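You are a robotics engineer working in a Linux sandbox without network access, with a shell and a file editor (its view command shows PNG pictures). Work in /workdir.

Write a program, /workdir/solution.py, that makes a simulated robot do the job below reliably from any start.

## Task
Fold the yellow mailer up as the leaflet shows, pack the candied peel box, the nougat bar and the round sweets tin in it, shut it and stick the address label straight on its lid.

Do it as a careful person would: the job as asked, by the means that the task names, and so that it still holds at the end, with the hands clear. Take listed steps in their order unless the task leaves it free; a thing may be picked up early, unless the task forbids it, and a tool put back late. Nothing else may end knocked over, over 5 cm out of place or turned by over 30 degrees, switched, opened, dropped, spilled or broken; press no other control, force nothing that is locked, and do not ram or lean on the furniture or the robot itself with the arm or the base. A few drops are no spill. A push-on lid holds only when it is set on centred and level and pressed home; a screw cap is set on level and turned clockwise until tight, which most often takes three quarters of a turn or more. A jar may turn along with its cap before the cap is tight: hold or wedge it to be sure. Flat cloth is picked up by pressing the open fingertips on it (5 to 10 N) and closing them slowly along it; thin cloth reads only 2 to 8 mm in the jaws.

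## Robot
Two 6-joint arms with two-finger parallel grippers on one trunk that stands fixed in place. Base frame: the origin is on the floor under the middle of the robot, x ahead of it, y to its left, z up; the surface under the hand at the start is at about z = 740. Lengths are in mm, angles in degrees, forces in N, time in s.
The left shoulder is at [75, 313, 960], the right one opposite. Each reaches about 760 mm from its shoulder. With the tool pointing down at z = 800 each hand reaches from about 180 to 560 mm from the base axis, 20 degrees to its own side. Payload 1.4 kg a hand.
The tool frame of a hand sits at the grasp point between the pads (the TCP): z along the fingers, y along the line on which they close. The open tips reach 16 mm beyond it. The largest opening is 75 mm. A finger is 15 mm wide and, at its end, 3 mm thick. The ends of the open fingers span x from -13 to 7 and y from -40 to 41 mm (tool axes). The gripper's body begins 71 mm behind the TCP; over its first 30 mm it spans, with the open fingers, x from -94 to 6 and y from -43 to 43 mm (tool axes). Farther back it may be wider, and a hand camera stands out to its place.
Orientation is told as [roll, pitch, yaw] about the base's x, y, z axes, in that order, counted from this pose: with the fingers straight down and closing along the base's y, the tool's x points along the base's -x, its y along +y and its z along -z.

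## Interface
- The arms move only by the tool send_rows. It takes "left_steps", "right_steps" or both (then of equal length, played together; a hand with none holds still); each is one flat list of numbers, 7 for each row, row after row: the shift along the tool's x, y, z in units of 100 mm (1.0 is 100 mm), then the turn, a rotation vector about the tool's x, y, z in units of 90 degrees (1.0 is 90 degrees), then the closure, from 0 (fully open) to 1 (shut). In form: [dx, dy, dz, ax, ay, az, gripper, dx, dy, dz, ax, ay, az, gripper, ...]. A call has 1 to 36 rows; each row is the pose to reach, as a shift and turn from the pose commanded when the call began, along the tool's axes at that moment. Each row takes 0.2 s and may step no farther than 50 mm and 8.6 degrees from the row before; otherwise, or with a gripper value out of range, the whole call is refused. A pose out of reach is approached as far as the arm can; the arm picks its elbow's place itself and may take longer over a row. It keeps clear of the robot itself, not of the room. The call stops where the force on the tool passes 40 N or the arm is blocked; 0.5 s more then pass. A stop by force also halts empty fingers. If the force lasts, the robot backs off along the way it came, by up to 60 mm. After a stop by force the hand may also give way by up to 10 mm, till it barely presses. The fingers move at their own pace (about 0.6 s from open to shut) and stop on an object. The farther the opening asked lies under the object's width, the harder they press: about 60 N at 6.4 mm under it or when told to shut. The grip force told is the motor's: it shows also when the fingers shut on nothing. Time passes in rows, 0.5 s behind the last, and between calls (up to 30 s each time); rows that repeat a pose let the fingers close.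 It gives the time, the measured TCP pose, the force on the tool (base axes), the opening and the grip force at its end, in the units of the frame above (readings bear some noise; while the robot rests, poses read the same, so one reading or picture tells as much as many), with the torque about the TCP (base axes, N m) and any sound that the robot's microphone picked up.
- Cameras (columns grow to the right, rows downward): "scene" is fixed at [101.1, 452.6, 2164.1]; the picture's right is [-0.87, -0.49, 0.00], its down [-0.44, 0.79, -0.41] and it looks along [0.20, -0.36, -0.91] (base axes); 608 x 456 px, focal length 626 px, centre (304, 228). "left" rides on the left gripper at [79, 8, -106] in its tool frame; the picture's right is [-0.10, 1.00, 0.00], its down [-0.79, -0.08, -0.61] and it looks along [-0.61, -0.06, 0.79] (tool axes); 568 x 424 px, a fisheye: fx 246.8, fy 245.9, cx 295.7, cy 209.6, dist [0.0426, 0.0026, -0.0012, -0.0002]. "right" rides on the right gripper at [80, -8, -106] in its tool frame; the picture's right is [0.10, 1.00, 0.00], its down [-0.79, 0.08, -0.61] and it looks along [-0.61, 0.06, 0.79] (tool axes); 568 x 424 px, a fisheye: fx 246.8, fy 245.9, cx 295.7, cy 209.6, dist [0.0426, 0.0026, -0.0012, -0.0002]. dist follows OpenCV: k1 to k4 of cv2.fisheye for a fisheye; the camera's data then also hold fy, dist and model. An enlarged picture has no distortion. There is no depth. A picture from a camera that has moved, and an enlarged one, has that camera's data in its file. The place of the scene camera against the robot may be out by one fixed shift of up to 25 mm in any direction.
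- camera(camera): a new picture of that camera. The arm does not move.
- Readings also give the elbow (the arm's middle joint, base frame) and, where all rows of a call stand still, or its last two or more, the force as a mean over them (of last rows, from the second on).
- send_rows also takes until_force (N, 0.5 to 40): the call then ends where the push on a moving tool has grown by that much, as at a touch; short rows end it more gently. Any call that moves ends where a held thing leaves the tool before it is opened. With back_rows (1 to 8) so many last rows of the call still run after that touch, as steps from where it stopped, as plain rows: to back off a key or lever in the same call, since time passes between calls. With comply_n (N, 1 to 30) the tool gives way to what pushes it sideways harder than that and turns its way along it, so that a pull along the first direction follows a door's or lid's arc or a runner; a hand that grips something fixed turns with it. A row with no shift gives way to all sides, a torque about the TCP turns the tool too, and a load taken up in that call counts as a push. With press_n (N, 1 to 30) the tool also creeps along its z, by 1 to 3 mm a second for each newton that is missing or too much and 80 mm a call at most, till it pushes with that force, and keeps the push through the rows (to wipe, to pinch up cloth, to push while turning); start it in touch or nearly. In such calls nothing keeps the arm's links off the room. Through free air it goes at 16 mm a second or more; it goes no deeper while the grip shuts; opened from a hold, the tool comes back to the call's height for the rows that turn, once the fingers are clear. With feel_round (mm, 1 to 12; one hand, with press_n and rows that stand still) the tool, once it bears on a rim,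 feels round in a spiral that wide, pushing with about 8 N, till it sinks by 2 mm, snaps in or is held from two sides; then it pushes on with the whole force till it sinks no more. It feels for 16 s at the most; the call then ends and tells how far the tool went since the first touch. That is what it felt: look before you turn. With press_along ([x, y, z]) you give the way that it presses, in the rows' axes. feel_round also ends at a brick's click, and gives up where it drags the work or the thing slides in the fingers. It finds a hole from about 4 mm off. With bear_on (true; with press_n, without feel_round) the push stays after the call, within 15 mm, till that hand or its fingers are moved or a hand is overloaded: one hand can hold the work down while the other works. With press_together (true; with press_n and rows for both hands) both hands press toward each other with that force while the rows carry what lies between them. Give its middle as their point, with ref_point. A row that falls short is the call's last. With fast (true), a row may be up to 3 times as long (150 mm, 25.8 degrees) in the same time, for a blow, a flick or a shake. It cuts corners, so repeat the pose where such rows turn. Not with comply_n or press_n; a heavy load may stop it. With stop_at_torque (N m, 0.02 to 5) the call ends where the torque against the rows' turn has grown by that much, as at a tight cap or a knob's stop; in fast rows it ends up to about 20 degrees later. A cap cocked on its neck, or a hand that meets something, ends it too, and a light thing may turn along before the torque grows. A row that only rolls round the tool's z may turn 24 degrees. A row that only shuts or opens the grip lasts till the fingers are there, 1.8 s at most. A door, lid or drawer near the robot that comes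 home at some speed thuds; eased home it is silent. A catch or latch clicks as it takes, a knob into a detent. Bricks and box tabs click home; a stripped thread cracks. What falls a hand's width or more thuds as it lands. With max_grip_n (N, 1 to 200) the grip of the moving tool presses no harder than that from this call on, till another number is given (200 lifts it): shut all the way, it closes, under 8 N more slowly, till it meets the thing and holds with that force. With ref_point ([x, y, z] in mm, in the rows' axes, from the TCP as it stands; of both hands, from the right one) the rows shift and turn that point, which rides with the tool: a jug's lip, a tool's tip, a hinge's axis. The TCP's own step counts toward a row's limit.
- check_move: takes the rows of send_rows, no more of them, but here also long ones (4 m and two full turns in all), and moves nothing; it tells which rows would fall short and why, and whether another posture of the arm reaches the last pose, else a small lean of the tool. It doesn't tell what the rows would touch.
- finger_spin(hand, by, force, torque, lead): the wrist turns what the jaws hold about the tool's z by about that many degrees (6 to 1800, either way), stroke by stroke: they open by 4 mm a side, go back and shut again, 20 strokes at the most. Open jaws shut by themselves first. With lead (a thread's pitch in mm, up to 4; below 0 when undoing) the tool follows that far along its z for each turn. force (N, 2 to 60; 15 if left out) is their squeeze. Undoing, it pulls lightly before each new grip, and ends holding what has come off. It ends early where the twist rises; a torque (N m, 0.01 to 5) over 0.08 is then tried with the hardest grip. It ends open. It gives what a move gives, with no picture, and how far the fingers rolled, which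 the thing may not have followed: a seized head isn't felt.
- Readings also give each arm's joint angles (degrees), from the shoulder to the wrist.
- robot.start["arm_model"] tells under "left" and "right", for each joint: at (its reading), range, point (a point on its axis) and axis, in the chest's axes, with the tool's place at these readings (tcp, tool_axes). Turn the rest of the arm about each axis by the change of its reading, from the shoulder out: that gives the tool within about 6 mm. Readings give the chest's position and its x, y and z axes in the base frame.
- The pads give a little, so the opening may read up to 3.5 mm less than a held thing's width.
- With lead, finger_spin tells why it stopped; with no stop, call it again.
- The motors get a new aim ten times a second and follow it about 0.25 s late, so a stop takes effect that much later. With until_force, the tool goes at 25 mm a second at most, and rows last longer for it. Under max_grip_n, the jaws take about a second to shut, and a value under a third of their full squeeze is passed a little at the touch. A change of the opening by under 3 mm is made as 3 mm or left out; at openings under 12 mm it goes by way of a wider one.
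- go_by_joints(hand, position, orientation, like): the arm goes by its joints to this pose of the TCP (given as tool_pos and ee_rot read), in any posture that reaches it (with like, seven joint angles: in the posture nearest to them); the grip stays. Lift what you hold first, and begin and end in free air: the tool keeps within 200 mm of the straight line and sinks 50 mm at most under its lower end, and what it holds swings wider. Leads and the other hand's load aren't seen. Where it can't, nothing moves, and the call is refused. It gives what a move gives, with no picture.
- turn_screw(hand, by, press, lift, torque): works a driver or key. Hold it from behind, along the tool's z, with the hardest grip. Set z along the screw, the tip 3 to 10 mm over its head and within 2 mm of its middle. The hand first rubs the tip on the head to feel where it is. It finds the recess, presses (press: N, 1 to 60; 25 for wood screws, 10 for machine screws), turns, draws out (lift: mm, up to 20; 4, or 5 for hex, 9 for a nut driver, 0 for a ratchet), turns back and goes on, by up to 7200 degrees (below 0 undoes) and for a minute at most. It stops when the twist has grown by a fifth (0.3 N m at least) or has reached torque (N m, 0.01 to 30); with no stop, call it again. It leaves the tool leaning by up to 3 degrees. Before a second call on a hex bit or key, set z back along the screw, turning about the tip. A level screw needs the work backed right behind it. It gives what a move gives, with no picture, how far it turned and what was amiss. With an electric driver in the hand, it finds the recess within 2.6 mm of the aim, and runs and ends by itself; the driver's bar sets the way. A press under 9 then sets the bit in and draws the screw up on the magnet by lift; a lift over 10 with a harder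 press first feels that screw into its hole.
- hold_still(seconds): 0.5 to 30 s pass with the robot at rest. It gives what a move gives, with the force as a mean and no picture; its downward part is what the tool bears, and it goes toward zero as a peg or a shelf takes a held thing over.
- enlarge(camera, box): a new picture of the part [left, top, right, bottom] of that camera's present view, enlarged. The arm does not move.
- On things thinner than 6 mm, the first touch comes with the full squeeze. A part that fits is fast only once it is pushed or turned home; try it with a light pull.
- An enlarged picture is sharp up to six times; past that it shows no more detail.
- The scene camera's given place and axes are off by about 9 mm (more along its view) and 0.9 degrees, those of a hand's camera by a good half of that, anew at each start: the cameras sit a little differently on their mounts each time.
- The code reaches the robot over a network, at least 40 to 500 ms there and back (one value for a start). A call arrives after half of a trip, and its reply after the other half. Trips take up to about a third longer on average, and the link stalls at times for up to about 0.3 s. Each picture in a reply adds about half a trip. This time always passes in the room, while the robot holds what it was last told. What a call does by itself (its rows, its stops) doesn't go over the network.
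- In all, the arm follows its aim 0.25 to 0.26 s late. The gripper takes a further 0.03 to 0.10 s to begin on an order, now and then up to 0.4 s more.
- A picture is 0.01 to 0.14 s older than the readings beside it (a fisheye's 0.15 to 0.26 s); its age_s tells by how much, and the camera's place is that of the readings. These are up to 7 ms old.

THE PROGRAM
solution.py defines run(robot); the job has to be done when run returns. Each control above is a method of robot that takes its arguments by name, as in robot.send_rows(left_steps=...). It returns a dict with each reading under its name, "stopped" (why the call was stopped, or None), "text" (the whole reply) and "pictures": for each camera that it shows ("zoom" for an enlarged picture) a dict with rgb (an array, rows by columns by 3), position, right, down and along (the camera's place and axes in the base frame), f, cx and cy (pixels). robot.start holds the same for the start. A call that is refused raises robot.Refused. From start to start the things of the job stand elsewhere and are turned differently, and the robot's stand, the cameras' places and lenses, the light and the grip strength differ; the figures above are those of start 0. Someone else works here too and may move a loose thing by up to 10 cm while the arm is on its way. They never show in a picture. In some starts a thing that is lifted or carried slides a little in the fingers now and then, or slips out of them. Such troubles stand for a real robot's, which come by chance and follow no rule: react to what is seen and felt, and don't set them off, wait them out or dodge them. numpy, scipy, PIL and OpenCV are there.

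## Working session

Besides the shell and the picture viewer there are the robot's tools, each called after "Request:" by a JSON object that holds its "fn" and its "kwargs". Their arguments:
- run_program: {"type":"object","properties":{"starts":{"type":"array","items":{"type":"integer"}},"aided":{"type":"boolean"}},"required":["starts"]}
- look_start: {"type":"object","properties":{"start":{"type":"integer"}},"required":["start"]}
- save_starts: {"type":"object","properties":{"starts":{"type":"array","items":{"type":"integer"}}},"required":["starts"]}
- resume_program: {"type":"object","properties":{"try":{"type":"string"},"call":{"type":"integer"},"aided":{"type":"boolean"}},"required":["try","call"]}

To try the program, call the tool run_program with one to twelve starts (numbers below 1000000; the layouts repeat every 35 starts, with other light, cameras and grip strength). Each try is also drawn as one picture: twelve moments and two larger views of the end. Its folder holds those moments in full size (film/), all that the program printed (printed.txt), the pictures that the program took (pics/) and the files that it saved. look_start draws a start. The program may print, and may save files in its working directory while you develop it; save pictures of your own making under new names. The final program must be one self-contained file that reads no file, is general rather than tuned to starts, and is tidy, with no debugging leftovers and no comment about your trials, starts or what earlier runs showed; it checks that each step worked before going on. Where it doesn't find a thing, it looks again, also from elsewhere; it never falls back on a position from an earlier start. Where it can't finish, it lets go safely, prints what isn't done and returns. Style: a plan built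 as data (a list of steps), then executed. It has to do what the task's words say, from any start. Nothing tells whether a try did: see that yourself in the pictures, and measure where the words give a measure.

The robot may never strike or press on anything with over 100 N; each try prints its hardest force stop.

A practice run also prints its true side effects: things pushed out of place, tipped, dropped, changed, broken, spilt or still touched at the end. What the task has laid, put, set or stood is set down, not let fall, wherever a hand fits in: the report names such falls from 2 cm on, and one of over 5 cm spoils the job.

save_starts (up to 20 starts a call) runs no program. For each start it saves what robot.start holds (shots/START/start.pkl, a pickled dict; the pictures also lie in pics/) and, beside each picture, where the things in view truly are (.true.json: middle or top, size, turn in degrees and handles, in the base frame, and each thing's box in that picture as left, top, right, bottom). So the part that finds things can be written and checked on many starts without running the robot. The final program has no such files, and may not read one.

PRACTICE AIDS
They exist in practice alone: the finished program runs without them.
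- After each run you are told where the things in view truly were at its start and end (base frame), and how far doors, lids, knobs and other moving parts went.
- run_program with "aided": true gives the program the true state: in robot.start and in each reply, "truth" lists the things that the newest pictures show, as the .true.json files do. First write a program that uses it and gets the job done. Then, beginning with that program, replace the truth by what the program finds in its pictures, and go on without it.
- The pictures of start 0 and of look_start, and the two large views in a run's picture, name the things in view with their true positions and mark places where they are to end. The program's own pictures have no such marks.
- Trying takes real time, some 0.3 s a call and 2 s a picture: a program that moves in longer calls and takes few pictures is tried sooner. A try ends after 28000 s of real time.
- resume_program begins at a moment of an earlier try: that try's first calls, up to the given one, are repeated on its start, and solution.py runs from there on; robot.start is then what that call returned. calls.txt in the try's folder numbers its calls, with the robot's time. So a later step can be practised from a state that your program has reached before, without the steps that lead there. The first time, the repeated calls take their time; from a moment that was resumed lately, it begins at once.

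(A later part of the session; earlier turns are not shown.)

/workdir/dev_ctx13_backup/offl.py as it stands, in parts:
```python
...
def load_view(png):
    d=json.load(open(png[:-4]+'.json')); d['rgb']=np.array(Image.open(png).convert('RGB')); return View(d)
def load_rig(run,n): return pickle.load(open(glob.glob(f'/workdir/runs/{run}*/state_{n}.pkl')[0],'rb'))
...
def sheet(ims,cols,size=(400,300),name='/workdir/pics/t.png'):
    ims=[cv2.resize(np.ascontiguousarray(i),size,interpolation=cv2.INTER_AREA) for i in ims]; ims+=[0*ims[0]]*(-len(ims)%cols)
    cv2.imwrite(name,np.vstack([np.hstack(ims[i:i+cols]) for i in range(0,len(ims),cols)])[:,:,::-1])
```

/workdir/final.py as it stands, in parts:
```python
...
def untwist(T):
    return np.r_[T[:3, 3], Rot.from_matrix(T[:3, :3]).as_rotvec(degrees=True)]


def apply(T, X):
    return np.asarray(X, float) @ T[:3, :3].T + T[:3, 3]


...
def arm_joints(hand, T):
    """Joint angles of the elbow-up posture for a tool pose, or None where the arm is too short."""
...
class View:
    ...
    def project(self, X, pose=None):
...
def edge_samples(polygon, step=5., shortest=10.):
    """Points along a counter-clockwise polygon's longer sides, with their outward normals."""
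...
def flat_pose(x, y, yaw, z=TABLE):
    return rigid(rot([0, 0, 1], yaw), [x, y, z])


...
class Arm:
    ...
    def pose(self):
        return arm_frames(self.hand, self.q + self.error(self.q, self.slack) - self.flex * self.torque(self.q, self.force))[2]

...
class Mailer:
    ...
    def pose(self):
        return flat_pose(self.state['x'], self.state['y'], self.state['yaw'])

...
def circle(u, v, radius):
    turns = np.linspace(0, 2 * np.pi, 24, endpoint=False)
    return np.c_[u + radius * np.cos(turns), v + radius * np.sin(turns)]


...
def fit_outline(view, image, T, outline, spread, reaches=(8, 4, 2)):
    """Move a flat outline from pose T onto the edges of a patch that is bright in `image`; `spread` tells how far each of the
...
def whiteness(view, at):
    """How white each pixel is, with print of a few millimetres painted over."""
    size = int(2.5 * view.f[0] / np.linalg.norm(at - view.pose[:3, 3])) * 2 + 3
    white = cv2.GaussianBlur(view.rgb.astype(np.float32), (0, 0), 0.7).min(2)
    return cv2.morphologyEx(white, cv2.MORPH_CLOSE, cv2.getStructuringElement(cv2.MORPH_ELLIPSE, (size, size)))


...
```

```bash
cd /workdir; cat dev/fold.py
```

```text
from mailer import *
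from harness import note, log, note_thing, note_sight, save

HAND = {1: 'right', -1: 'left'}
UP = np.array([0, 0, 1.])


def see(rig, **guesses):
    """Look at the mailer. For each crease that has moved, give the angle that it should have, and how far off that may be."""
    state = rig.mailer.state
    angles = {name: state.get(name, 0) if angle is None else angle for name, (angle, _) in guesses.items()}
    for lost in (False, True, True):
        state.update(angles)
        if lost:
            locate(rig, 115, {})
        before = rig.mailer.pose
        share = locate(rig, 20, {name: span for name, (_, span) in guesses.items()})
        rig.box = rig.mailer.pose
        note_sight(rig, guesses, share)
        if share > 0.7 and distance(before, rig.box)[0] < 24:
            return state
    raise Trouble('the mailer is not to be seen')


def placed(rig, ways):
    """Waypoints given in the mailer's frame, in the base frame."""
    ways = [w if isinstance(w, Way) else Way(w) for w in ways]
    return [w._replace(pose=rig.box @ w.pose, force=rig.box[:3, :3] @ np.array(w.force, float)) for w in ways]


def go(rig, side, ways, speed=70, settle=0, **options):
    rig.move(speed, settle, options, **{HAND[side]: placed(rig, ways)})


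def raised(T, height):
    return rigid(p=[0, 0, height]) @ T


def moved(T, u=0., v=0., z=0.):
    return rigid(p=[u, v, z]) @ T


def travel(rig, side, poses, gap):
    rig.reach(220, 45, {'max_grip_n': 40}, **{HAND[side]: [Way(P, gap=gap) for P in rig.route(HAND[side], *(rig.box @ T for T in poses))]})


def fly(rig, side, pose, gap, height=60, within=1.5, out=0, via=()):
    """Go through free air to a pose in the mailer's frame, coming in from `height` above it and `out` to the side."""
    travel(rig, side, [*via, moved(pose, side * out, 0, height)], gap)
    rig.reach(110, within, **{HAND[side]: rig.box @ pose})


def leave(rig, side, height=70, out=30):
    arm = rig.arm[HAND[side]]
    rig.move(120, **{arm.hand: [arm.goal, rigid(p=rig.box[:3, 0] * side * out + UP * height) @ arm.goal]})


def park(rig, *sides):
    rig.move(250, **{HAND[side]: rig.route(HAND[side], park_pose(HAND[side])) for side in sides})


def room(rig, side, poses):
    return min(rig.arm[HAND[side]].margin(rig.box @ T) for T in poses)


def hold_base(rig, side, force=22):
    """Press the base on the table with both fingertips."""
    arm = rig.arm[HAND[side]]
    arm.point = np.array([6, 0, 16.])
    at = lambda z: hand_pose([side * 50, 4, z], [side, 0, 0], side * 35, -7, arm.point)
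    fly(rig, side, at(22), 30, 70, 2.5, 0, [moved(at(22), side * 130, -15, 90)])
    go(rig, side, [at(1), Way(at(1), -force * UP)], 30)


def let_go_base(rig, side):
    T = inv(rig.box) @ rig.arm[HAND[side]].goal
    go(rig, side, [T, moved(T, 0, 0, 15), moved(T, side * 40, -5, 90), moved(T, side * 150, -20, 110)], 120)
    park(rig, side)


def hold_flap(rig, side, v=0, force=24):
    """Press the flat side wall on the table, clear of all that the front and back walls sweep."""
    rig.arm[HAND[side]].point = TIP
    at = lambda z: aim([side * 155, v, z], side, 28)
    fly(rig, side, at(28), 0, within=2.5)
    go(rig, side, [at(3), Way(at(3), -force * UP)], 30)


def slide(rig, path, at, push):
    """Slide the mailer through these poses between the shut fingers of both hands. `at(side, off, z)` is a hand's pose `off` the
    mailer and `z` higher, and `push(side)` its push."""
    both = lambda ways: {hand: placed(rig, ways(side)) for side, hand in HAND.items()}
    for arm in rig.arm.values():
        arm.point = TIP
    rig.reach(220, 45, **{hand: [Way(P, gap=0) for P in rig.route(hand, rig.box @ at(side, 9, 90))] for side, hand in HAND.items()})
    rig.reach(110, 2.5, **both(lambda side: [at(side, 7, 18)]))
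    rig.move(28, 1, **both(lambda side: [at(side, 7, 0), Way(at(side, 7, 0), push(side) * UP), Way(at(side, 0, 0), push(side))]))
    note(rig, 'pressed')
    paths = {}
    for side, hand in HAND.items():
        poses = [T @ at(side, 0, 0) for T in (rig.box, between(rig.box, path[0], 0.2), *path)]
        ahead = np.diff([T[:3, 3] for T in poses], axis=0)
        paths[hand] = [Way(T, (T @ inv(at(side, 0, 0)))[:3, :3] @ push(side) + (0.3 - 0.3 * push(side)[2]) * d / max(np.linalg.norm(d), 2))
                       for T, d in zip(poses[1:], ahead)]
    rig.move(45, 2, **paths)
    rig.box = rig.mailer.pose = path[-1]
    note(rig, 'lag')
    rig.move(1, 3, **both(lambda side: [Way(at(side, 0, 0.8), push(side) * [0.4, 0.4, 0])]))
    note(rig, 'slid')
    rig.move(90, **both(lambda side: [at(side, 5, 1), at(side, 12, 40), at(side, 12, 100)]))
    park(rig, 1, -1)


def within(value, low, high):
    return np.clip(value, low, high) if low < high else (low + high) / 2


def slide_blank(rig, target):
    """Slide the flat blank by two of its inner corners, and keep it within the room for folding on the way."""
    low = min(rig.right + 8, apply(target, BLANK)[:, 1].min())
    far, high = np.maximum([rig.far, rig.left - 8], apply(target, BLANK).max(0)[:2])
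    path = [moved(T, min(far - x.max(), 0), within(0, low - y.min(), high - y.max()))
            for T in (between(rig.box, target, t) for t in (0.05, 0.25, 0.5, 0.75, 1)) for x, y, _ in [apply(T, BLANK).T]]
    corner = lambda way: lambda side, off, z: hand_pose([side * (143.5 + off), way * side * (57.5 + off), z], [side, 0, 0])
    way = max((1, -1), key=lambda way: min(12, *(rig.arm[HAND[side]].margin(T @ corner(way)(side, 9, z)) for side in HAND for z in (0, 90)
                                                 for T in (rig.box, target))) - way * untwist(inv(rig.box) @ target)[5] / 100)
    slide(rig, path, corner(way), lambda side: np.array([-side * 2.2, -way * side * 1.2, -3]))


def peel(rig, mirrors, pivot, out, straight, squeeze, weight, shove, top):
    """Raise a flat flap: one fingertip holds the card at the crease, the other finger's pad takes the flap's edge along. The places are
    given for the mailer's right half, and `mirrors` tells which halves will do. The hand does it that can lean farthest."""
    def pose(mirror, lean, z=CARD):
        way, edge = np.array([mirror * out[0], out[1], 0.]), np.array([mirror * straight[0], straight[1], 0.])
        inner = np.array([0, -(OPEN / 2 + 1.2) * np.sign(np.cross(-UP, edge) @ way), 16])
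        return hand_pose([mirror * pivot[0], pivot[1], z], edge, *(-lean * way[:2]), inner), inner, way
    spare = {(lean, s, m): room(rig, s, [pose(m, -2)[0], pose(m, lean)[0]])
             for s in HAND for m in mirrors if s == m or len(mirrors) == 1 for lean in range(20, top + 1, 5)}
    top, side, mirror = max(spare, key=lambda how: how[0] + 100 * min(spare[how] - 7, 0) + spare[how] / 100 + 6 * how[1] * how[2])
    arm, at = rig.arm[HAND[side]], lambda lean, z=CARD: pose(mirror, lean, z)[0]
    _, inner, way = pose(mirror, 0)
    push = -weight * UP - shove * way
    arm.point = inner * [1, 0.4, 1]
    travel(rig, side, [moved(at(5, 90), *-35 * way), moved(at(0, 45), *-20 * way)], OPEN)
    rig.reach(90, 1, **{arm.hand: rig.box @ at(-2, 22)})
    go(rig, side, [Way(at(-2), -2 * UP), Way(at(-2), 0.7 * push)], 30, 1)
    note(rig, 'down', [arm.hand])
    go(rig, side, [Way(at(-2), push, 0)], 30, 4, max_grip_n=squeeze)
    arm.point = inner
    note(rig, 'shut', [arm.hand])
    top = top if arm.width > 58 else 10
    go(rig, side, [Way(at(lean), push) for lean in np.linspace(0, top, 6)], 45, 2 if top > 45 else 25)
    held = arm.width > 58
    note(rig, f'top {top}', [arm.hand])
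    go(rig, side, [Way(at(top), push, OPEN)], 40, 2)
    go(rig, side, [at(top, 5), at(top - 3, 30), at(max(top - 15, 20), 80)], 120)
    park(rig, side)
    return held


def polar(angle, r):
    return r * np.cos(np.radians(angle)), r * np.sin(np.radians(angle))


def back_wall_pose(side, angle, azimuth=0.):
    """The shut fingers behind the lid: at first under its far corner, and once it is upright with their tips on its face."""
    along = np.interp(angle, [15, 50, 90, 130, 145], [178, 164, 146, 118, 102])
    behind = np.interp(angle, [15, 50, 90, 130], [40, 31, 7, 6])
    (a, b), (c, d) = polar(angle, along), polar(angle - 90, behind)
    return aim([side * np.interp(angle, [15, 35], [50, 38]), 54 + a + c + np.interp(angle, [15, 75], [17, 0]), b + d + 1.4], side,
               np.interp(angle, [15, 35, 100, 160], [42, 50, 50, 35]), np.interp(angle, [30, 75], [azimuth, 0]), np.interp(angle, [110, 160], [0, 50]))


def under_lid_pose(side, azimuth, u, z):
    return aim([side * u, 251, z], side, 40, azimuth)


def choose_back_wall_hand(rig):
    """Which hand gets under the lid's far corner, and how far it has to lean toward the robot for that."""
    return max(((side, azimuth) for azimuth in (-30, -38, -46) for side in (-1, 1)),
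               key=lambda how: min(12, room(rig, how[0], [under_lid_pose(*how, 86, 104), under_lid_pose(*how, 60, 8)])))


def fold_back_wall(rig, side, azimuth, top=147):
    arm = rig.arm[HAND[side]]
    arm.point = TIP
    at = lambda u, z: under_lid_pose(side, azimuth, u, z)
    way = lambda a: Way(back_wall_pose(side, a, azimuth), (0, *polar(a + 90, 1.5)))
    fly(rig, side, at(86, 9), 0, 95, 2.5)
    go(rig, side, [at(60, 8)], 50); note(rig, 'under', [arm.hand])
    go(rig, side, [way(a) for a in (20, 28, 35, 50, 60, 70, 80, 90, 100, 110, 120, 130, 138, top)], 80, 2); note(rig, 'top')
    rig.wait(25); note(rig, 'dwelt')
    back = [back_wall_pose(side, a) for a in (138, 125, 110, 95)]
    go(rig, side, back + [aim([side * 60, 85, 150], side, 50), aim([side * 168, 95, 170], side, 35)], 110); note(rig, 'off')


def front_wall_way(side, angle):
    """The outer finger's pad on the front wall's edge, and from upright on its tip on the wall's face."""
    v, z = np.array([np.interp(angle, [8, 20, 40, 60, 90, 120, 150, 170], row) for row in
                     ([-126, -122, -110, -90, -57, -27, -5, 2], [2.5, 13, 35, 51, 56, 52, 32, 12])])
    gap = np.interp(angle, [110, 150], [36, 14])
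    return Way(hand_pose([-side * 35, v, z], [side, 0, 0], side * 28, np.interp(angle, [0, 90], [-18, -12]), [6, side * gap / 2, 16]), gap=gap)


def fold_front_wall(rig, side, start, top=145):
    arm = rig.arm[HAND[side]]
    arm.point = np.array([6, side * 18, 16.])
    first = front_wall_way(side, start)
    fly(rig, side, rigid(p=[0, -14, 0]) @ raised(first.pose, max(6 - apply(first.pose, arm.point)[2], 0)), first.gap, 70, 2)
    note(rig, 'beside', [arm.hand])
    go(rig, side, [front_wall_way(side, a)._replace(force=(0, *polar(90 - a, 2.5)) if a > 45 else (0, 2, 1.5)) for a in (start, 40, 60, 90, 120, top) if a >= start], 50, 2); note(rig, 'top')
    rig.wait(25); note(rig, 'dwelt')
    go(rig, side, [front_wall_way(side, a) for a in (120, 90)] + [rigid(p=[0, -25, 30]) @ front_wall_way(side, 90).pose], 90); note(rig, 'off')
    leave(rig, side, 50, 60)


def push_away(rig, x):
    """Push the blank away from the robot by the raised ends of its side walls."""
    at = lambda side, v, z: hand_pose([side * 224, v, z], [side, 0, 0])
    far = x - rig.box[0, 3]
    for hand in HANDS:
        rig.arm[hand].point = TIP
    rig.reach(220, 45, **{hand: [Way(P, gap=0) for P in rig.route(hand, rig.box @ at(side, -64, 90))] for side, hand in HAND.items()})
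    rig.reach(110, 1.5, **{hand: rig.box @ at(side, -64, 7) for side, hand in HAND.items()})
    rig.move(50, 2, **{hand: placed(rig, [at(side, far - 53, 7)]) for side, hand in HAND.items()})
    rig.move(120, **{hand: placed(rig, [at(side, far - 62, 12), at(side, far - 66, 110)]) for side, hand in HAND.items()})
    rig.mailer.state['x'] = x
    rig.box = rig.mailer.pose


def ear_pose(side, end, wall, angle, off=0.):
    """The shut fingertips on the outer face of an ear that stands at this angle to its wall."""
    (c, s), (a, b) = polar(wall, 1), polar(angle, 1)
    up, inward, out = np.array([0, end * c, s]), np.array([0, -end * s, c]), np.array([side, 0, 0])
    height = np.interp(angle, [100, 150], [26 if end > 0 else 17, 18])
    radius = np.interp(angle, [0, 50, 110, 150], [32, 28, 31, 35] if end > 0 else [38, 37, 34, 33])
    tip = [side * 84.9, end * 54, 1.4] + height * up + radius * (a * out + b * inward) + (6.5 + off) * (b * out - a * inward)
    turn = np.interp(angle, [0, 30, 60, 90, 120, 150], [0, 0, -12, -25, -35, -42] if end > 0 else [-5, -9, -14, -18, -18, -18])
    return aim(tip, side, 50 - off / 2, turn)


def bend(rig, side, pose, axis, angles, force):
    """Sweep a flap round its crease. The push turns with the flap, and is made up for what the fingertip lags."""
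    arm, size = rig.arm[HAND[side]], np.linalg.norm(force)
    ahead = lambda angle: rot(axis, angle) @ force / np.linalg.norm(force)
    for first, last in zip(angles, angles[1:]):
        part, way = np.linspace(first, last, 3), rig.box[:3, :3] @ ahead(last)
        for _ in range(4):
            go(rig, side, [Way(pose(a), size * ahead(a)) for a in part], 60, 2)
            lag = arm.lag @ way
            note(rig, f'bend {last} F {size:.1f}', [arm.hand])
            if abs(lag) > 6:
                size = np.clip(size + 0.7 * lag / (way @ arm.softness @ way), 1.5, 9)
            if lag < 6:
                break
            part = part[-1:]


def fold_ear(rig, side, end, top=158):
    """Sweep an ear round with the shut fingers, far enough for it to stay square to its wall."""
    arm = rig.arm[HAND[side]]
    arm.point = TIP
    wall = rig.mailer.state['B' if end > 0 else 'F']
    at = lambda angle, off=0.: ear_pose(side, end, wall + np.interp(angle, [0, 60, 130], [3, 3, -7]), angle, off)
    fly(rig, side, moved(at(0, 14), side * 28, 0, 30), 0, 60, 4)
    rig.reach(90, 2.5, **{arm.hand: rig.box @ at(0, 14)})
    bend(rig, side, at, (0, 0, -side * end), (0, 40, 80, 120, top), (0, -1.5 * end, 0))
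    rig.wait(2)
    go(rig, side, [at(a) for a in (140, 120, 100, 80)] + [aim([side * 125, end * 5, 50], side, 50, -15), aim([side * 175, 0, 85], side, 50, -5)], 110); note(rig, 'ear off', [arm.hand])


def set_upright(rig, side):
    """Push the back and front walls upright again, after their ears have drawn them outward."""
    arm, state = rig.arm[HAND[side]], rig.mailer.state
    arm.point = TIP
    back = lambda u, v: aim([side * u, v, 100], side, np.interp(u, [90, 180], [50, 36]), np.interp(v, [62, 130], [4, -16]) - np.interp(u, [90, 180], [0, 12]))
    front = lambda v: hand_pose([side * 55, v, 55], [side, 0, 0], side * 28, -14)
    far = 86 + 100 / np.tan(np.radians(state['B']))
    fly(rig, side, back(160, far), 0, 0, 8, 15, [back(185, 60)])
    go(rig, side, [back(66, far), Way(back(66, far - 20), (0, -1, 0)), Way(back(66, 57), (0, -1, 0))], 70, 3); note(rig, 'B upright', [arm.hand])
    go(rig, side, [back(66, 95), back(165, 100), back(188, 90), back(188, -20)], 120); note(rig, 'off', [arm.hand])
    far = -80 - 55 / np.tan(np.radians(state['F']))
    fly(rig, side, front(far), 0, 45, 6, 90)
    go(rig, side, [Way(front(far + 15), (0, 1, 0)), Way(front(-56), (0, 1, 0))], 70, 3); note(rig, 'F upright', [arm.hand])
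    go(rig, side, [front(-85), moved(front(-90), side * 60, 0, 45), moved(front(-60), side * 160, 0, 45)], 120); note(rig, 'off', [arm.hand])


ROLL_PATH = [(247, 7, 20, 0), (235, 7, 20, 0), (225, 24, 28, 0), (201, 53, 40, 0), (169, 91, 45, 20), (122, 113, 48, 60), (85, 113, 48, 75), (62, 107, 48, 75),
             (46, 96, 42, 74), (39, 75, 30, 67), (44, 52, 15, 55), (56, 36, 5, 39), (70, 29, 0, 23)]


def roll_way(side, u, z, lean, gap):
    return Way(hand_pose([side * u, -4, z], [0, -1, 0], side * lean, np.interp(u, [120, 220], [-30, -20]), [0, side * gap / 2, 16]), gap=gap)


def roll_side(rig, side):
    """Raise a side wall, roll its inner wall over the ears and pinch the tabs into their slots."""
    arm = rig.arm[HAND[side]]
    arm.point = TIP
    ways = [roll_way(side, *p) for p in ROLL_PATH]
    fly(rig, side, ways[0].pose, 0, 70, 1.5)
    steps = np.diff(np.array(ROLL_PATH)[:, :2], axis=0)
    ways = [way._replace(force=1.2 * np.array([side * d[0], 0, d[1]]) / np.linalg.norm(d)) for way, d in zip(ways[1:], steps)]
    for part in (ways[:5], ways[5:7], ways[7:9], ways[9:11], ways[11:]):
        go(rig, side, part, 60, 1); note(rig, 'roll', [arm.hand])


PALM = np.array([6, 0, -60.])


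def wall_pose(side, z, lean=0.):
    """The jaws astride a side wall, with the edge of the palm at this height; `lean` swings the fingertips outward."""
    return hand_pose([side * 84.5, -41, z], [0, -1, 0], -side * lean, -27, PALM)


def press_wall(rig, side, force, gap=None, rows=0, lean=0., **options):
    go(rig, side, [Way(wall_pose(side, 77, lean), -force * UP, gap)], 30, rows, **options)
    note(rig, f'press {force:.0f} {gap} {lean}', [HAND[side]])


def lock_wall(rig, side):
    """Press the rolled wall's top with the palm, while the jaws guide its tabs over their slots; tells whether they clicked."""
    clicks, arm = rig.clicks, rig.arm[HAND[side]]
    arm.point = PALM
    go(rig, side, [Way(wall_pose(side, 88), gap=15), Way(wall_pose(side, 77), -3 * UP)], 30)
    for wanted, play in ((31, 0.8), (33, 0.4), (34, 1.2), (34, 0.7)):
        press_wall(rig, side, 3, 0, 8, max_grip_n=20)
        tight = arm.width
        press_wall(rig, side, 3, 14, 1)
        press_wall(rig, side, 3, tight + play, 4)
        press_wall(rig, side, 20)
        force = wanted - 2
        for gap in [tight + play] * 4 + [13, 13, tight, tight, 13, 13, 0, 0, 13, 13]:
            if rig.clicks == clicks:
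                press_wall(rig, side, force, gap, 5)
                force = np.clip(force + 0.6 * (wanted - np.linalg.norm(rig.reply[arm.hand + '_force'])), wanted - 6, wanted + 3)
        if rig.clicks > clicks:
            press_wall(rig, side, force, 13, 25)
        press_wall(rig, side, 3)
        if rig.clicks > clicks:
            return True
    return False


def drag(rig, side, target):
    """From astride a locked side wall: grip it and slide the box to this pose."""
    go(rig, side, [Way(wall_pose(side, 76), gap=0)], 30, 5, max_grip_n=20)
    rig.box = rig.mailer.pose = target
    rig.reach(60, 3, **{HAND[side]: rig.box @ wall_pose(side, 76)})


def let_go_wall(rig, side):
    go(rig, side, [wall_pose(side, 77)], 30)
    go(rig, side, [Way(wall_pose(side, 78), gap=34)], 30, 2)
    go(rig, side, [wall_pose(side, 110), moved(wall_pose(side, 165), 0, -15)], 110)
    park(rig, side)
```

```bash
cd /workdir; cat dev/things.py dev/offl.py dev/ed.py; sed -n 1,121p dev/harness.py; ls runs/072_start18/pics | tail -30; sh lg.sh 18 | tail -30
```

```text
from mailer import *


def circle(u, v, radius):
    turns = np.linspace(0, 2 * np.pi, 24, endpoint=False)
    return np.c_[u + radius * np.cos(turns), v + radius * np.sin(turns)]


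# How a thing looks from above: patches of colour, each painted over those before it. The first is its surroundings, the second its
# outline, and a patch without a colour may look anyhow. `top` is its height over the table, `depth` that of its sides.
Thing = namedtuple('Thing', 'name top depth patches')
BOARD_COLOUR, CARD_COLOUR = (200, 170, 130), (195, 148, 22)
NOUGAT = Thing('nougat bar', 26, 17, [
    (BOARD_COLOUR, rectangle(-59, 59, -26, 26)), ((228, 215, 198), rectangle(-50, 50, -17, 17)), ((55, 130, 50), rectangle(-50, -34.7, -17, 17)),
    ((228, 215, 105), circle(-42.3, 0, 5.5)), ((190, 160, 142), rectangle(-22.5, 38, -1.3, 10)), ((195, 183, 165), rectangle(-12, 27, -12, -6))])
PEEL = Thing('candied peel box', 26, 17, [
    (BOARD_COLOUR, rectangle(-47, 47, -34, 34)), ((52, 122, 62), rectangle(-38, 38, -25, 25)), ((110, 160, 90), rectangle(-33, -10, -8, 11)),
    ((228, 195, 45), circle(-17.4, -3.5, 7.5)), ((135, 172, 135), rectangle(-5, 34, 0, 10)), ((100, 152, 105), rectangle(2, 27, -10, -5))])
TIN = Thing('round sweets tin', 26, 17, [
    (BOARD_COLOUR, circle(0, 0, 35.5)), ((190, 36, 34), circle(0, 0, 26.5)), ((228, 205, 105), circle(0, 5.7, 11.4)),
    ((212, 125, 118), rectangle(-15, 15, -16.7, -10.5))])
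BOARD = Thing('board', 9, 9, [
    ((175, 130, 85), rectangle(-91, 91, -136, 136)), (BOARD_COLOUR, rectangle(-75, 75, -120, 120)), (None, rectangle(-57, 57, -110, 104))])
LABEL = Thing('address label', 75, 0, [
    ((66, 68, 76), rectangle(-54, 54, -5, 92)), ((232, 228, 228), rectangle(-30, 30, -40, 40)), ((215, 150, 150), rectangle(-24, 24, 25.5, 34)),
    ((195, 190, 190), rectangle(-25, 22, -6, 7)), ((150, 147, 147), rectangle(-20.5, 20.5, -34, -15.5))])


def lying_on(thing, colour):
    outline = thing.patches[1][1]
    return thing._replace(patches=[(colour, outline * (1 + 5 / np.abs(outline).max(0))), *thing.patches[1:]])


def tones(rgb):
    """Colours as ratios, which light and a camera's cast only shift."""
    r, g, b = np.moveaxis(np.log(np.asarray(rgb, np.float32) + 20), -1, 0)
    return np.stack([r - g, b - g, 0.6 * g], -1)


def portrait(thing, step, turn=0., eye=(0, 0, 1)):
    """The thing's top as a picture, and which of its pixels count: not those in which an eye over there sees its sides."""
    size = int(max(np.linalg.norm(outline, axis=1).max() for _, outline in thing.patches) / step) + 1
    outline = thing.patches[1][1]
    sides = cv2.convexHull(np.vstack([outline, outline + thing.depth * np.array(eye[:2]) / eye[2]]).astype(np.float32))[:, 0]
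    picture, counts = np.full((6 * size + 3, 6 * size + 3, 3), thing.patches[0][0], np.float32), np.zeros((6 * size + 3,) * 2, np.float32)
    for k, (colour, patch) in enumerate([thing.patches[0], (thing.patches[1][0], sides), *thing.patches[1:]]):
        corners = [np.round((patch @ rot([0, 0, 1], turn)[:2, :2].T * 3 / step + 3 * size + 1) * 16).astype(np.int32)]
        cv2.fillPoly(counts, corners, float(bool(colour) and k != 1), shift=4)
        cv2.fillPoly(picture, corners, colour or thing.patches[1][0], shift=4)
    picture, counts = (cv2.resize(x, None, fx=1 / 3, fy=1 / 3, interpolation=cv2.INTER_AREA) for x in (picture, counts))
    return tones(cv2.GaussianBlur(picture, (0, 0), 0.7)), counts


def spot(view, thing, middle, half, turns=range(0, 360, 6), step=3.):
    """Where round `middle` the picture looks most like the thing."""
    plane = flat_pose(*middle, 0, TABLE + thing.top)
    field, best = tones(top_view(view, blurred(view, plane[:3, 3], 0.5 * step), plane, (half, half), step)), (-np.inf,)
    for turn in turns:
        model, counts = portrait(thing, step, turn, (view.pose[:3, 3] - plane[:3, 3]) @ rot([0, 0, 1], turn))
        counts /= counts.sum()
        model -= np.tensordot(counts, model, 2)
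        shared = sum(cv2.filter2D(field[..., c], -1, counts * model[..., c]) for c in range(3))
        spread = cv2.filter2D(np.sum(field ** 2, 2), -1, counts) - np.sum(cv2.filter2D(field, -1, counts) ** 2, 2)
        _, score, _, at = cv2.minMaxLoc(2 * shared / (spread + np.sum(counts[..., None] * model ** 2)))
        best = max(best, (score, *(np.array(at) * step - half), turn))
    return plane @ flat_pose(*best[1:], 0)


def blurred(view, at, width):
    return cv2.GaussianBlur(view.rgb.astype(np.float32), (0, 0), max(width * view.f[0] / np.linalg.norm(at - view.pose[:3, 3]), 0.4))


def fit_thing(view, thing, pose, rise=0.):
    """Lay the thing's portrait on the picture, starting from this pose; its height may change by about `rise`.
    Gives the pose of its top and the likeness, which is 1 at best."""
    for step in (3., 1.2):
        model, counts = portrait(thing, step, 0, apply(inv(pose), view.pose[:3, 3]))
        points = np.c_[(np.argwhere(counts > 0.5)[:, ::-1] - len(counts) // 2) * step, np.zeros(np.sum(counts > 0.5))][None]
        model, field = model[counts > 0.5] - model[counts > 0.5].mean(0), tones(blurred(view, pose[:3, 3], 0.6 * step))

        def placed(x):
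            return pose @ twist([10 * x[0], 10 * x[1], rise * x[2], 0, 0, 10 * x[3]])

        def colours(x):
            seen = view.sample(field, view.project(apply(placed(x), points)))[0]
            return seen - seen.mean(0)
        x = np.zeros(4)
        for _ in range(7):
            seen = colours(x)
            slopes = np.array([np.ravel(colours(x + d) - colours(x - d)) / 0.2 for d in 0.1 * np.eye(4)] + [np.ravel(model * c) for c in np.eye(3)])
            x -= np.clip(np.linalg.solve(slopes @ slopes.T + 1e-3 * len(seen) * np.diag([1, 1, 1, 1, 1e-3, 1e-3, 1e-3]) / 20, slopes @ seen.ravel())[:4], -0.4, 0.4)
        pose, seen = placed(x), colours(x)
    return pose, 2 * np.sum(seen * model) / (np.sum(seen ** 2) + np.sum(model ** 2))


def fit_outline(view, image, T, outline, spread, reaches=(8, 4, 2)):
    """Move a flat outline from pose T onto the edges of a patch that is bright in `image`; `spread` tells how far each of the
    six ways may go. Gives the pose and the share of the outline that was met."""
    p, n, _ = edge_samples(outline, 2.5, 0.)
    X, N, spread, x = np.c_[p, 0 * p[:, 0]], np.c_[n, 0 * n[:, 0]], np.array(spread, float), np.zeros(6)
    for reach in reaches:
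        pose, ts = T @ twist(x * spread), np.arange(-reach - 1.5, reach + 1.51, 0.25)
        values = view.sample(image, view.project(apply(pose, X[:, None] + ts[None, :, None] * N[:, None])))
        drop = values[:, 3:-9] - values[:, 9:-3]
        k = np.argmax(drop, 1).clip(1, drop.shape[1] - 2)
        a, b, c = (drop[np.arange(len(k)), k + i] for i in (-1, 0, 1))
        t = ts[k + 6] + 0.125 * np.clip((a - c) / np.minimum(a - 2 * b + c, -1e-6), -2, 2)
        ok = (b > 0.35 * np.percentile(b, 80)) & (b >= np.maximum(a, c))
        edge = view.project(apply(pose, X + t[:, None] * N))[ok]
        along = (view.project(apply(pose, X + np.cross([0, 0, 1], N))) - view.project(apply(pose, X)))[ok]
        across = along[:, ::-1] * [1, -1] / np.sum(along ** 2, 1, keepdims=True)
        fit = least_squares(lambda x: np.r_[np.sum((view.project(apply(T @ twist(x * spread), X[ok])) - edge) * across, 1), x * 0.5],
                            x, loss='cauchy', f_scale=reach / 4, max_nfev=8)
        x = fit.x
    return T @ twist(x * spread), np.sum(np.abs(fit.fun[:-6]) < 0.8) / len(X)


def whiteness(view, at):
    """How white each pixel is, with print of a few millimetres painted over."""
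    size = int(2.5 * view.f[0] / np.linalg.norm(at - view.pose[:3, 3])) * 2 + 3
    white = cv2.GaussianBlur(view.rgb.astype(np.float32), (0, 0), 0.7).min(2)
    return cv2.morphologyEx(white, cv2.MORPH_CLOSE, cv2.getStructuringElement(cv2.MORPH_ELLIPSE, (size, size)))
"""Dev only: pictures of a run as Views."""
import json, pickle, glob
from PIL import Image
from mailer import *
def load_view(png):
    d=json.load(open(png[:-4]+'.json')); d['rgb']=np.array(Image.open(png).convert('RGB')); return View(d)
def load_rig(run,n): return pickle.load(open(glob.glob(f'/workdir/runs/{run}*/state_{n}.pkl')[0],'rb'))
def make_view(d):
    P=d['pose']; return View(dict(rgb=d['rgb'],right=P[:3,0],down=P[:3,1],along=P[:3,2],position=P[:3,3],f=d['f'][0],fy=d['f'][1],cx=d['centre'][0]+.5,cy=d['centre'][1]+.5,dist=d['dist']))
def load_views(folder):
    D,T=pickle.load(open(folder+'/views.pkl','rb')); return [(n,make_view(d)) for n,d in D],T
def sheet(ims,cols,size=(400,300),name='/workdir/pics/t.png'):
    ims=[cv2.resize(np.ascontiguousarray(i),size,interpolation=cv2.INTER_AREA) for i in ims]; ims+=[0*ims[0]]*(-len(ims)%cols)
    cv2.imwrite(name,np.vstack([np.hstack(ims[i:i+cols]) for i in range(0,len(ims),cols)])[:,:,::-1])
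def edit(p,*pairs):
    p='/workdir/dev/'+p; s=open(p).read()
    for a,b in pairs:
        if isinstance(a,tuple):
            i=s.index(a[0]); j=s.index(a[1],i+1) if a[1] else len(s); s=s[:i]+b+s[j:]
        else:
            assert s.count(a)==1,(p,a,s.count(a)); s=s.replace(a,b)
    open(p,'w').write(s)
"""Dev only: logs calls, saves the rig's state after each step so a try can be resumed."""
import pickle, os, glob, time, traceback, numpy as np
np.set_printoptions(suppress=True, linewidth=220, precision=1)
LOG = None; FINE = False
def log(*a):
    print(*a, file=LOG, flush=True)
SHORT = {'front wall':'F','back wall':'B','right front ear':'rfe','left front ear':'lfe','right back ear':'rbe','left back ear':'lbe','right outer wall':'rO','left outer wall':'lO',
 'right wall top':'rT','left wall top':'lT','right inner wall':'rI','left inner wall':'lI','right lid wing':'rW','left lid wing':'lW'}
def angles(truth):
    out = []
    for t in truth or []:
        n = t['name'].replace('yellow mailer ', '')
        if 'now' in t and abs(t['now']) > 1.6: out.append(f"{SHORT.get(n, n)}={t['now']:.{int(abs(t['now'])<10 or FINE)}f}")
        if t['name'] == 'yellow mailer': out.append(f"box={t['centre'][0]:.0f},{t['centre'][1]:.0f},{t['yaw']:.0f},t{t['tilt']}")
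    return ' '.join(sorted(out))
class Spy:
    def __init__(s, robot, n=0):
        s._r, s.n, s.start, s.Refused, s.truth, s.t = robot, n, robot.start, robot.Refused, robot.start.get('truth'), 0
    def __getattr__(s, name):
        f = getattr(s._r, name)
        def call(**kw):
            s.n += 1
            r = f(**kw)
            s.truth = r.get('truth', s.truth); s.t = r.get('time_s', s.t)
            extra = [l for l in r['text'].split('\n') if not l.startswith(('time_s', 'left_', 'right_', 'chest', 'left joints', 'right joints', 'taken')) and 'times; it has' not in l and not l.startswith(('stops so far', 'stopped in row'))]
            if extra or r['stopped']: log(f'   !{s.n} {name}', r['stopped'], extra)
            return r
        return call
def start(robot, Rig, state=None):
    global LOG
    LOG = open('log.txt', 'w')
    if state:
        run, n = state
        rig = pickle.load(open(glob.glob(f'/workdir/runs/{run}*/state_{n}.pkl')[0], 'rb'))
        rig.robot = Spy(robot, n); rig.__dict__.setdefault('clicks', 0)
        for a in rig.arm.values(): a.__dict__.setdefault('point', np.array([0, 0, 16.])); a.__dict__.setdefault('gap', 75 * (1 - a.__dict__.get('grip', 0)))
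    else:
        rig = Rig(Spy(robot))
    return rig
def save(rig, name=''):
    spy = rig.robot; rig.robot = None; reply = rig.reply
    rig.reply = {k: v for k, v in reply.items() if k not in ('pictures', 'truth')}
    rig.view = rig.votes = None
    pickle.dump(rig, open(f'state_{spy.n}.pkl', 'wb')); rig.robot = spy
    log(f'== {name} call {spy.n} t={spy.t}', angles(spy.truth))
def note(rig, name='', hands=('left', 'right')):
    B = np.linalg.inv(rig.box); s = ''
    for h in hands:
        a = rig.arm[h]; p = B @ a.pose; g = B @ a.goal; tip = (p[:3, :3] @ a.point + p[:3, 3]).round(); lean = np.degrees(np.arctan2(-p[:2, 2], -p[2, 2]))
        V = lambda x: ','.join(f'{k:.0f}' for k in x)
        s += f" {h[0]}:({V(tip)}) e({V(tip - (g[:3, 3] + g[:3, :3] @ a.point))}) L({V(lean)}) w{a.width:.1f} f{np.linalg.norm(rig.reply[h + '_force']):.0f}"
    log(f'{rig.robot.n} {name}{s} |', angles(rig.robot.truth), true_thing(rig, rig.watch) if getattr(rig, 'watch', None) else '')
DATA = []
def record(rig):
    r = rig.reply
    DATA.append({h: dict(told=a.told.copy(), q=a.q.copy(), F=r.get(h + '_mean force', r[h + '_force']), M=r[h + '_wrist_torque']) for h, a in rig.arm.items()})
    pickle.dump(DATA, open('data.pkl', 'wb'))
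def snap(rig, name, half=200, centre=(0, 40, 40), hands=()):
    import cv2
    from kin import apply
    c = np.array(centre); 
    v = rig.zoom(apply(rig.box, [c + [a * half, b * half * .8, 0] for a in (-1, 1) for b in (-1, 1)]), 0)
    ims = [v.rgb] + [cv2.resize(rig.look(h).rgb, (611, 456)) for h in hands]
    im = np.ascontiguousarray(np.hstack(ims)[:, :, ::-1]); cv2.putText(im, f'{rig.robot.n} {name}', (5, 18), 0, .6, (255, 255, 255), 2)
    cv2.imwrite(f'snap_{rig.robot.n:04d}.png', im)
    note(rig, name)
def overlay(rig, name='', hands=()):
    import cv2
    v, m = rig.view, rig.mailer
    im = np.ascontiguousarray(v.rgb[:, :, ::-1]).copy()
    for c in m.corners(m.state, v.pose[:3, 3]): cv2.polylines(im, [np.round(v.project(c) * 16).astype(np.int32)], True, (255, 60, 0), 1, cv2.LINE_AA, 4)
    im = np.hstack([cv2.resize(im, (608, 456))] + [cv2.resize(rig.look(h).rgb[:, :, ::-1], (611, 456)) for h in hands])
    cv2.putText(im, f'{rig.robot.n} {name}', (5, 18), 0, .6, (255, 255, 255), 2)
    cv2.imwrite(f'snap_{rig.robot.n:04d}.png', im)
def seen(rig, name='', pic=True, hands=(), **spans):
    from mailer import locate
    t = time.process_time(); q = locate(rig, **spans); s = rig.mailer.state
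    log(f'{rig.robot.n} SEE {name} {q} {time.process_time()-t:.1f}s', ' '.join(f'{k}={s[k]:.1f}' for k in ['x', 'y', 'yaw', *spans]), '|', angles(rig.robot.truth))
    if pic: overlay(rig, name, hands)
def attach(rig):
    from mailer import Mailer, colour_split
    from kin import apply
    rig.mailer = Mailer(rig.box)
    rig.split = colour_split(rig.zoom(np.vstack(rig.mailer.corners(rig.mailer.state)), 14), rig.mailer); log('split', rig.split)

def note_sight(rig, spans, share):
    s = rig.mailer.state
    log(f'{rig.robot.n} SEE {share:.2f}', ' '.join(f'{k}={s[k]:.0f}' for k in ['x', 'y', 'yaw', *spans]), '|', angles(rig.robot.truth))
    v = rig.view; pickle.dump((dict(rgb=v.rgb, pose=v.pose, f=v.f, centre=v.centre, dist=v.dist), dict(s), spans, rig.split, rig.robot.truth), open(f'see_{rig.robot.n:04d}.pkl', 'wb'))
def true_thing(rig, name):
    return ' '.join(f"{t['centre'][0]:.0f},{t['centre'][1]:.0f},{t['foot_top_z'][0]:.0f}-{t['foot_top_z'][1]:.0f},y{t['yaw']:.0f},t{t['tilt']}" for t in rig.robot.truth or [] if t['name'].endswith(name) and 'foot_top_z' in t)
def note_thing(rig, what, thing, pose, likeness):
    rig.watch = thing.name
    log(f'{rig.robot.n} THING {what} {thing.name[-6:]} {likeness:.2f}', ','.join(f'{x:.0f}' for x in (*pose[:3, 3], np.degrees(np.arctan2(pose[1, 0], pose[0, 0])))), '|', true_thing(rig, thing.name))
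def execute(robot, Rig, PLAN, state=None, stop=99, tries=4, before=None):
    rig = start(robot, Rig, state); rig.__dict__.setdefault('done', 0)
    try:
        if before: before(rig)
        for k in range(rig.done, min(len(PLAN), stop)):
            what, step, *args = PLAN[k]
            import steps; steps.carry_out(rig, step, args, tries)
            rig.done = k + 1; rig.watch = None; save(rig, f'{k} {what}')
        print('all done')
    except Exception as e:
        log('FAILED', rig.done, traceback.format_exc()); print('stopped', rig.done, repr(e)[:100]); save(rig, 'stopped'); import steps; steps.let_go(rig)
    return rig
def find_state(robot, prefix):
    """The saved state of that run which belongs to the moment where this resumed try begins."""
    import re
    best = (9, None)
    for f in glob.glob(f'/workdir/runs/{prefix}*/log.txt'):
        for n, t in re.findall(r'^== .*call (\d+) t=([\d.]+)', open(f).read(), re.M):
            if abs(float(t) - robot.start['time_s']) < 8:
                old = pickle.load(open(f.replace('log.txt', f'state_{n}.pkl'), 'rb'))
                d = sum(np.abs(np.array(old.reply[h + '_joint angles']) - robot.start[h + '_joint angles']).sum() for h in ('left', 'right')) + abs(float(t) - robot.start['time_s'])
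                best = min(best, (d, (f.split('/')[-2], int(n))))
    return best[1]
def note_miss(rig, misses):
    if LOG and max(misses.values()) > 13: log(f'   miss {rig.robot.n}', {h: rig.arm[h].lag.round() for h in misses})
def keep_view(rig, v, name):
    pickle.dump((dict(rgb=v.rgb, pose=v.pose, f=v.f, centre=v.centre, dist=v.dist), dict(rig.mailer.state), {}, rig.split, rig.robot.truth), open(f'view_{rig.robot.n:04d}_{name}.pkl', 'wb'))
556_zoom.json
556_zoom.png
557_zoom.json
557_zoom.png
559_zoom.json
559_zoom.png
560_zoom.json
560_zoom.png
564_right.json
564_right.png
567_zoom.json
567_zoom.png
568_zoom.json
568_zoom.png
570_zoom.json
570_zoom.png
571_zoom.json
571_zoom.png
575_right.json
575_right.png
578_zoom.json
578_zoom.png
579_zoom.json
579_zoom.png
581_zoom.json
581_zoom.png
582_zoom.json
582_zoom.png
587_right.json
587_right.png
490 lag l:(-93,-3,33) e(-1,-3,-2) L(-35,1) w0.0 f3 r:(91,0,35) e(-1,-0,0) L(33,-14) w0.0 f5 | box=426,19,-63 lI=90 lO=90 lT=90 lW=90 lfe=90 rI=91 rO=90 rT=88 rW=89 rbe=90 371,-424,814-816,y-
491 slid l:(-93,-1,34) e(-1,-1,-2) L(-35,1) w0.0 f2 r:(92,-0,35) e(0,-0,-1) L(33,-13) w0.0 f2 | box=426,20,-64 lI=90 lO=90 lT=90 lW=90 lfe=90 rI=91 rO=90 rT=88 rW=89 rbe=90 371,-424,814-816,
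494 SEE 0.97 x=408 y=16 yaw=-65 lid=90 | box=425,20,-64 lI=90 lO=90 lT=90 lbe=90
lid 0.82 90 -1.6 -0.8 0.4
grip 95.25 Grip(side=1, turn=15, camera=-1, taking=42, laying=42) 0
499 THING hand [-6.6 -0.4 -0.5  0.   0.   5.3]  label 0.31 348,-417,815,-77 | 371,-424,814-816,y-82
FAILED stick_label
503 THING find scene  label 0.96 349,-423,815,-82 | 371,-424,814-816,y-82
505 SEE 0.97 x=408 y=15 yaw=-65 lid=90 | box=425,20,-64 lO=90 lT=90 lbe=90
lid 0.81 92 -1.6 -0.0 -0.4
grip 95.25 Grip(side=1, turn=15, camera=-1, taking=42, laying=42) 0
510 THING hand [-6.1 -0.4 -0.5  0.   0.   5.8]  label 0.33 348,-417,814,-76 | 371,-424,814-816,y-82
FAILED stick_label
514 THING find scene  label 0.96 349,-423,815,-82 | 371,-424,814-816,y-82
516 SEE 0.96 x=408 y=17 yaw=-65 lid=92 | box=425,20,-64 lO=90 lT=90 lbe=90
lid 0.82 92 -0.8 -1.6 -0.4
grip 95.25 Grip(side=1, turn=15, camera=-1, taking=42, laying=42) 0
521 THING hand [-6.3 -0.3 -0.4  0.   0.   4.6]  label 0.32 348,-417,815,-77 | 371,-424,814-816,y-82
FAILED stick_label
525 THING find scene  label 0.96 349,-423,815,-82 | 371,-424,814-816,y-82
527 SEE 0.96 x=408 y=17 yaw=-65 lid=90 | box=425,20,-64 lO=90 lT=90 lbe=90
lid 0.82 92 -0.8 -1.6 -0.4
grip 95.25 Grip(side=1, turn=15, camera=-1, taking=42, laying=42) 0
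532 THING hand [-6.6 -0.4 -0.4  0.   0.   4.4]  label 0.32 348,-417,815,-78 | 371,-424,814-816,y-82
FAILED stick_label
FAILED 29 Traceback (most recent call last):
                  ~~~~~~~~~~~~~~~^^^^^^^^^^^^^^^^^^^^^^^^
ctl.Trouble: it did not work in 4 tries

== stopped call 533 t=1124.7 box=425,20,-64 lT=90 rI=91 rO=90 rT=88 rW=89 rfe=90
```

View /workdir/runs/072_start18/pics/587_right.png

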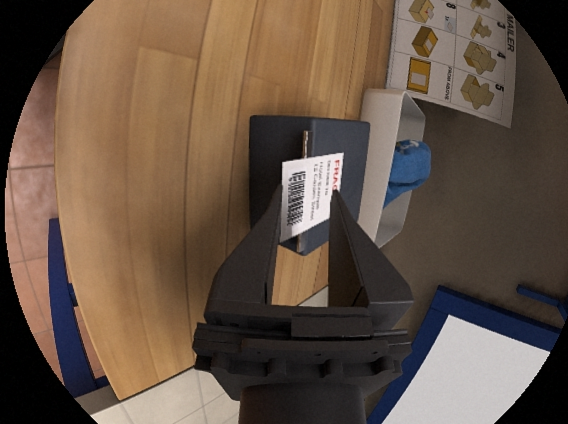

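```bash
cd /workdir; grep -h "THING hand" runs/0[67]*/log.txt | cut -c1-110 | sort -k1,1n | awk '{print}' | tail -50; cat dev/vis.py | sed -n 1,70p
```

```text
456 THING hand [5.5 1.9 0.3 0.  0.  0.4]  label 0.96 332,-308,815,-90 | 346,-302,814-816,y-90,t0
467 THING hand [ 6.7 -2.8 -4.1  0.   0.  -0.1]  label 0.97 415,-360,811,-82 | 416,-367,814-816,y-83,t0
468 THING hand [-1.8 -1.  -1.7  0.   0.   1.3]  label 0.80 351,-488,813,-61 | 345,-496,814-816,y-62,t0
481 THING hand [ 2.4 -0.4  0.6  0.   0.   0.6]  label 0.71 359,-462,816,-88 | 373,-462,814-816,y-88,t0
482 THING hand [3.7 2.2 2.6 0.  0.  0.2]  label 0.93 354,-389,818,-118 | 343,-397,814-816,y-119,t0
483 THING hand [-1.3 -3.9 -1.1  0.   0.   0.2]  label 0.79 451,-417,814,-77 | 446,-431,814-816,y-78,t0
491 THING hand [ -2.  -10.5   5.9   0.    0.   -0.7]  label 0.67 382,-420,821,-80 | 364,-429,814-816,y-81,t0
492 THING hand [ 7.2 -0.9 -2.2  0.   0.   0. ]  label 0.64 390,-331,813,-82 | 383,-334,814-816,y-84,t0
495 THING hand [-0.1 -2.8 -2.5  0.   0.   0. ]  label 0.96 464,-372,812,-89 | 469,-386,814-816,y-90,t0
499 THING hand [-6.6 -0.4 -0.5  0.   0.   5.3]  label 0.31 348,-417,815,-77 | 371,-424,814-816,y-82,t0
501 THING hand [ 4.4 -5.1 -5.3  0.   0.   0.7]  label 0.82 314,-418,810,-69 | 327,-414,814-816,y-68,t0
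509 THING hand [1.6 5.9 0.5 0.  0.  0.5]  label 0.94 342,-301,816,-113 | 335,-306,814-816,y-115,t0
510 THING hand [-6.1 -0.4 -0.5  0.   0.   5.8]  label 0.33 348,-417,814,-76 | 371,-424,814-816,y-82,t0
521 THING hand [ 2.6 -2.2 -2.8  0.   0.  -0.1]  label 0.79 381,-284,812,-78 | 381,-294,814-816,y-79,t0
521 THING hand [-6.3 -0.3 -0.4  0.   0.   4.6]  label 0.32 348,-417,815,-77 | 371,-424,814-816,y-82,t0
532 THING hand [-6.6 -0.4 -0.4  0.   0.   4.4]  label 0.32 348,-417,815,-78 | 371,-424,814-816,y-82,t0
from kin import *

CARD = 2.7          # thickness of the card


class View:
    """A picture with its camera; `pose` takes camera axes (right, down, along) to the base frame."""

    def __init__(self, picture):
        self.rgb = picture['rgb']
        R = Rot.from_matrix(np.array([picture['right'], picture['down'], picture['along']]).T).as_matrix()
        self.told = rigid(R, picture['position'])
        self.pose = self.told.copy()
        self.f = np.array([picture['f'], picture.get('fy', picture['f'])])
        self.centre = np.array([picture['cx'], picture['cy']]) - 0.5
        self.dist = picture.get('dist')
        smooth = cv2.GaussianBlur(self.rgb.astype(np.float32), (0, 0), 0.7)
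        r, g, b = smooth[..., 0], smooth[..., 1], smooth[..., 2]
        self.bright = np.maximum(r, g)
        self.yellow = (g - b) / (r + g + b + 30) * 3

    def project(self, X, pose=None):
        pose = self.pose if pose is None else pose
        c = (np.asarray(X, float) - pose[:3, 3]) @ pose[:3, :3]
        if self.dist is None:
            return c[..., :2] / c[..., 2:] * self.f + self.centre
        r = np.hypot(c[..., 0], c[..., 1]) + 1e-9
        t = np.minimum(np.arctan2(r, c[..., 2]), 1.6)
        k = self.dist
        d = t * (1 + t ** 2 * (k[0] + t ** 2 * (k[1] + t ** 2 * (k[2] + t ** 2 * k[3]))))
        return c[..., :2] * (d / r)[..., None] * self.f + self.centre

    def sample(self, image, px, outside=0):
        px = np.asarray(px, np.float32)
        flat = px.reshape(px.shape[0], -1, 2)
        out = cv2.remap(image, flat[..., 0], flat[..., 1], cv2.INTER_LINEAR, borderValue=outside)
        return out.reshape(px.shape[:-1] + image.shape[2:])


HALF = [(0, -115.5), (7.5, -118.5), (11, -126.3), (84.9, -126.3), (84.9, -124.5), (109.5, -122.5), (134.4, -108.5), (134.4, -60.5),
        (130.5, -56.5), (86, -56.5), (86, -54.5), (93, -54.8), (161.3, -54.8), (161.3, -51), (237.9, -48), (237.9, 48), (161.3, 51),
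        (161.3, 54.8), (93, 54.8), (86, 54.5), (86, 56.5), (130.5, 56.5), (134.4, 60.5), (134.4, 108.5), (109.5, 122.8), (84.9, 124.5), (84.9, 126.8),
        (76.6, 126.8), (76.6, 129), (88, 130.5), (99, 135), (110, 142), (125, 156), (140, 173), (140, 201.5), (76.6, 223.5), (76.6, 229.6),
        (71.8, 229.6), (71.8, 274), (70, 284), (65.5, 290.5), (58, 294.8), (49, 296), (0, 296)]
OUTLINE = np.array(HALF + [(-u, v) for u, v in HALF[-2:0:-1]])
BLANK = np.c_[OUTLINE, np.zeros(len(OUTLINE))]


def edge_samples(polygon, step=5., shortest=10.):
    """Points along a counter-clockwise polygon's longer sides, with their outward normals."""
    points, normals, ids = [], [], []
    for i, (a, b) in enumerate(zip(polygon, np.roll(polygon, -1, 0))):
        length = np.linalg.norm(b - a)
        if length >= shortest:
            d = (b - a) / length
            for t in np.linspace(3, length - 3, int(length / step)):
                points.append(a + t * d)
                normals.append([d[1], -d[0]])
                ids.append(i)
    return np.array(points), np.array(normals), np.array(ids)


def blank_samples():
    p, n, ids = edge_samples(OUTLINE)
    slit = (np.abs(np.abs(p[:, 1]) - 55.5) < 3) & (np.abs(p[:, 0]) < 138)
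    tab = (np.abs(p[:, 0]) > 237) & (np.abs(np.abs(p[:, 1]) - 28) < 13)
    keep = ~slit & ~tab
    return np.c_[p[keep], np.full(keep.sum(), CARD)], np.c_[n[keep], np.zeros(keep.sum())], ids[keep]
```

```bash
cd /workdir; cat > /tmp/l1.py <<'E'
import sys; sys.path.insert(0,'/workdir/dev')
from steps import *
from offl import *
import os,re
def hand_view(rig,png,hand):
    v=load_view(png); a=rig.arm[hand]
    a.q=arm_joints(hand,v.told@inv(a.told_mount)); a.force=np.zeros(3)
    v.pose=a.pose@a.told_mount@a.mount
    return v
rig=load_rig('072_start18',533)
v=hand_view(rig,'runs/072_start18/pics/587_right.png','right')
label=flat_pose(349,-423,-82,815)
w=whiteness(v,label[:3,3])
ims=[]
def draw(T,col,im):
    o=LABEL.patches[1][1]; p,_,_=edge_samples(o,2.5,0.)
    for x in v.project(apply(T,np.c_[p,0*p[:,0]])): cv2.circle(im,tuple(np.round((x-[240,120]+.5)*5).astype(int)),2,col,-1)
for src in (v.rgb,np.repeat(w[...,None],3,2).astype(np.uint8)):
    im=cv2.resize(src[120:270,240:390],None,fx=5,fy=5,interpolation=cv2.INTER_CUBIC)
    draw(label,(0,255,0),im)
    T,s=fit_outline(v,w,label,LABEL.patches[1][1],[8,8,5,0,0,3],(12,6,3,2)); draw(T,(255,0,0),im); print(untwist(inv(label)@T),s)
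    ims.append(im)
sheet(ims,2,(600,600))
E
python3 /tmp/l1.py
```

```text
[-5.9 -0.5  0.5  0.   0.   4.3] 0.32142857142857145
[-5.9 -0.5  0.5  0.   0.   4.3] 0.32142857142857145
```

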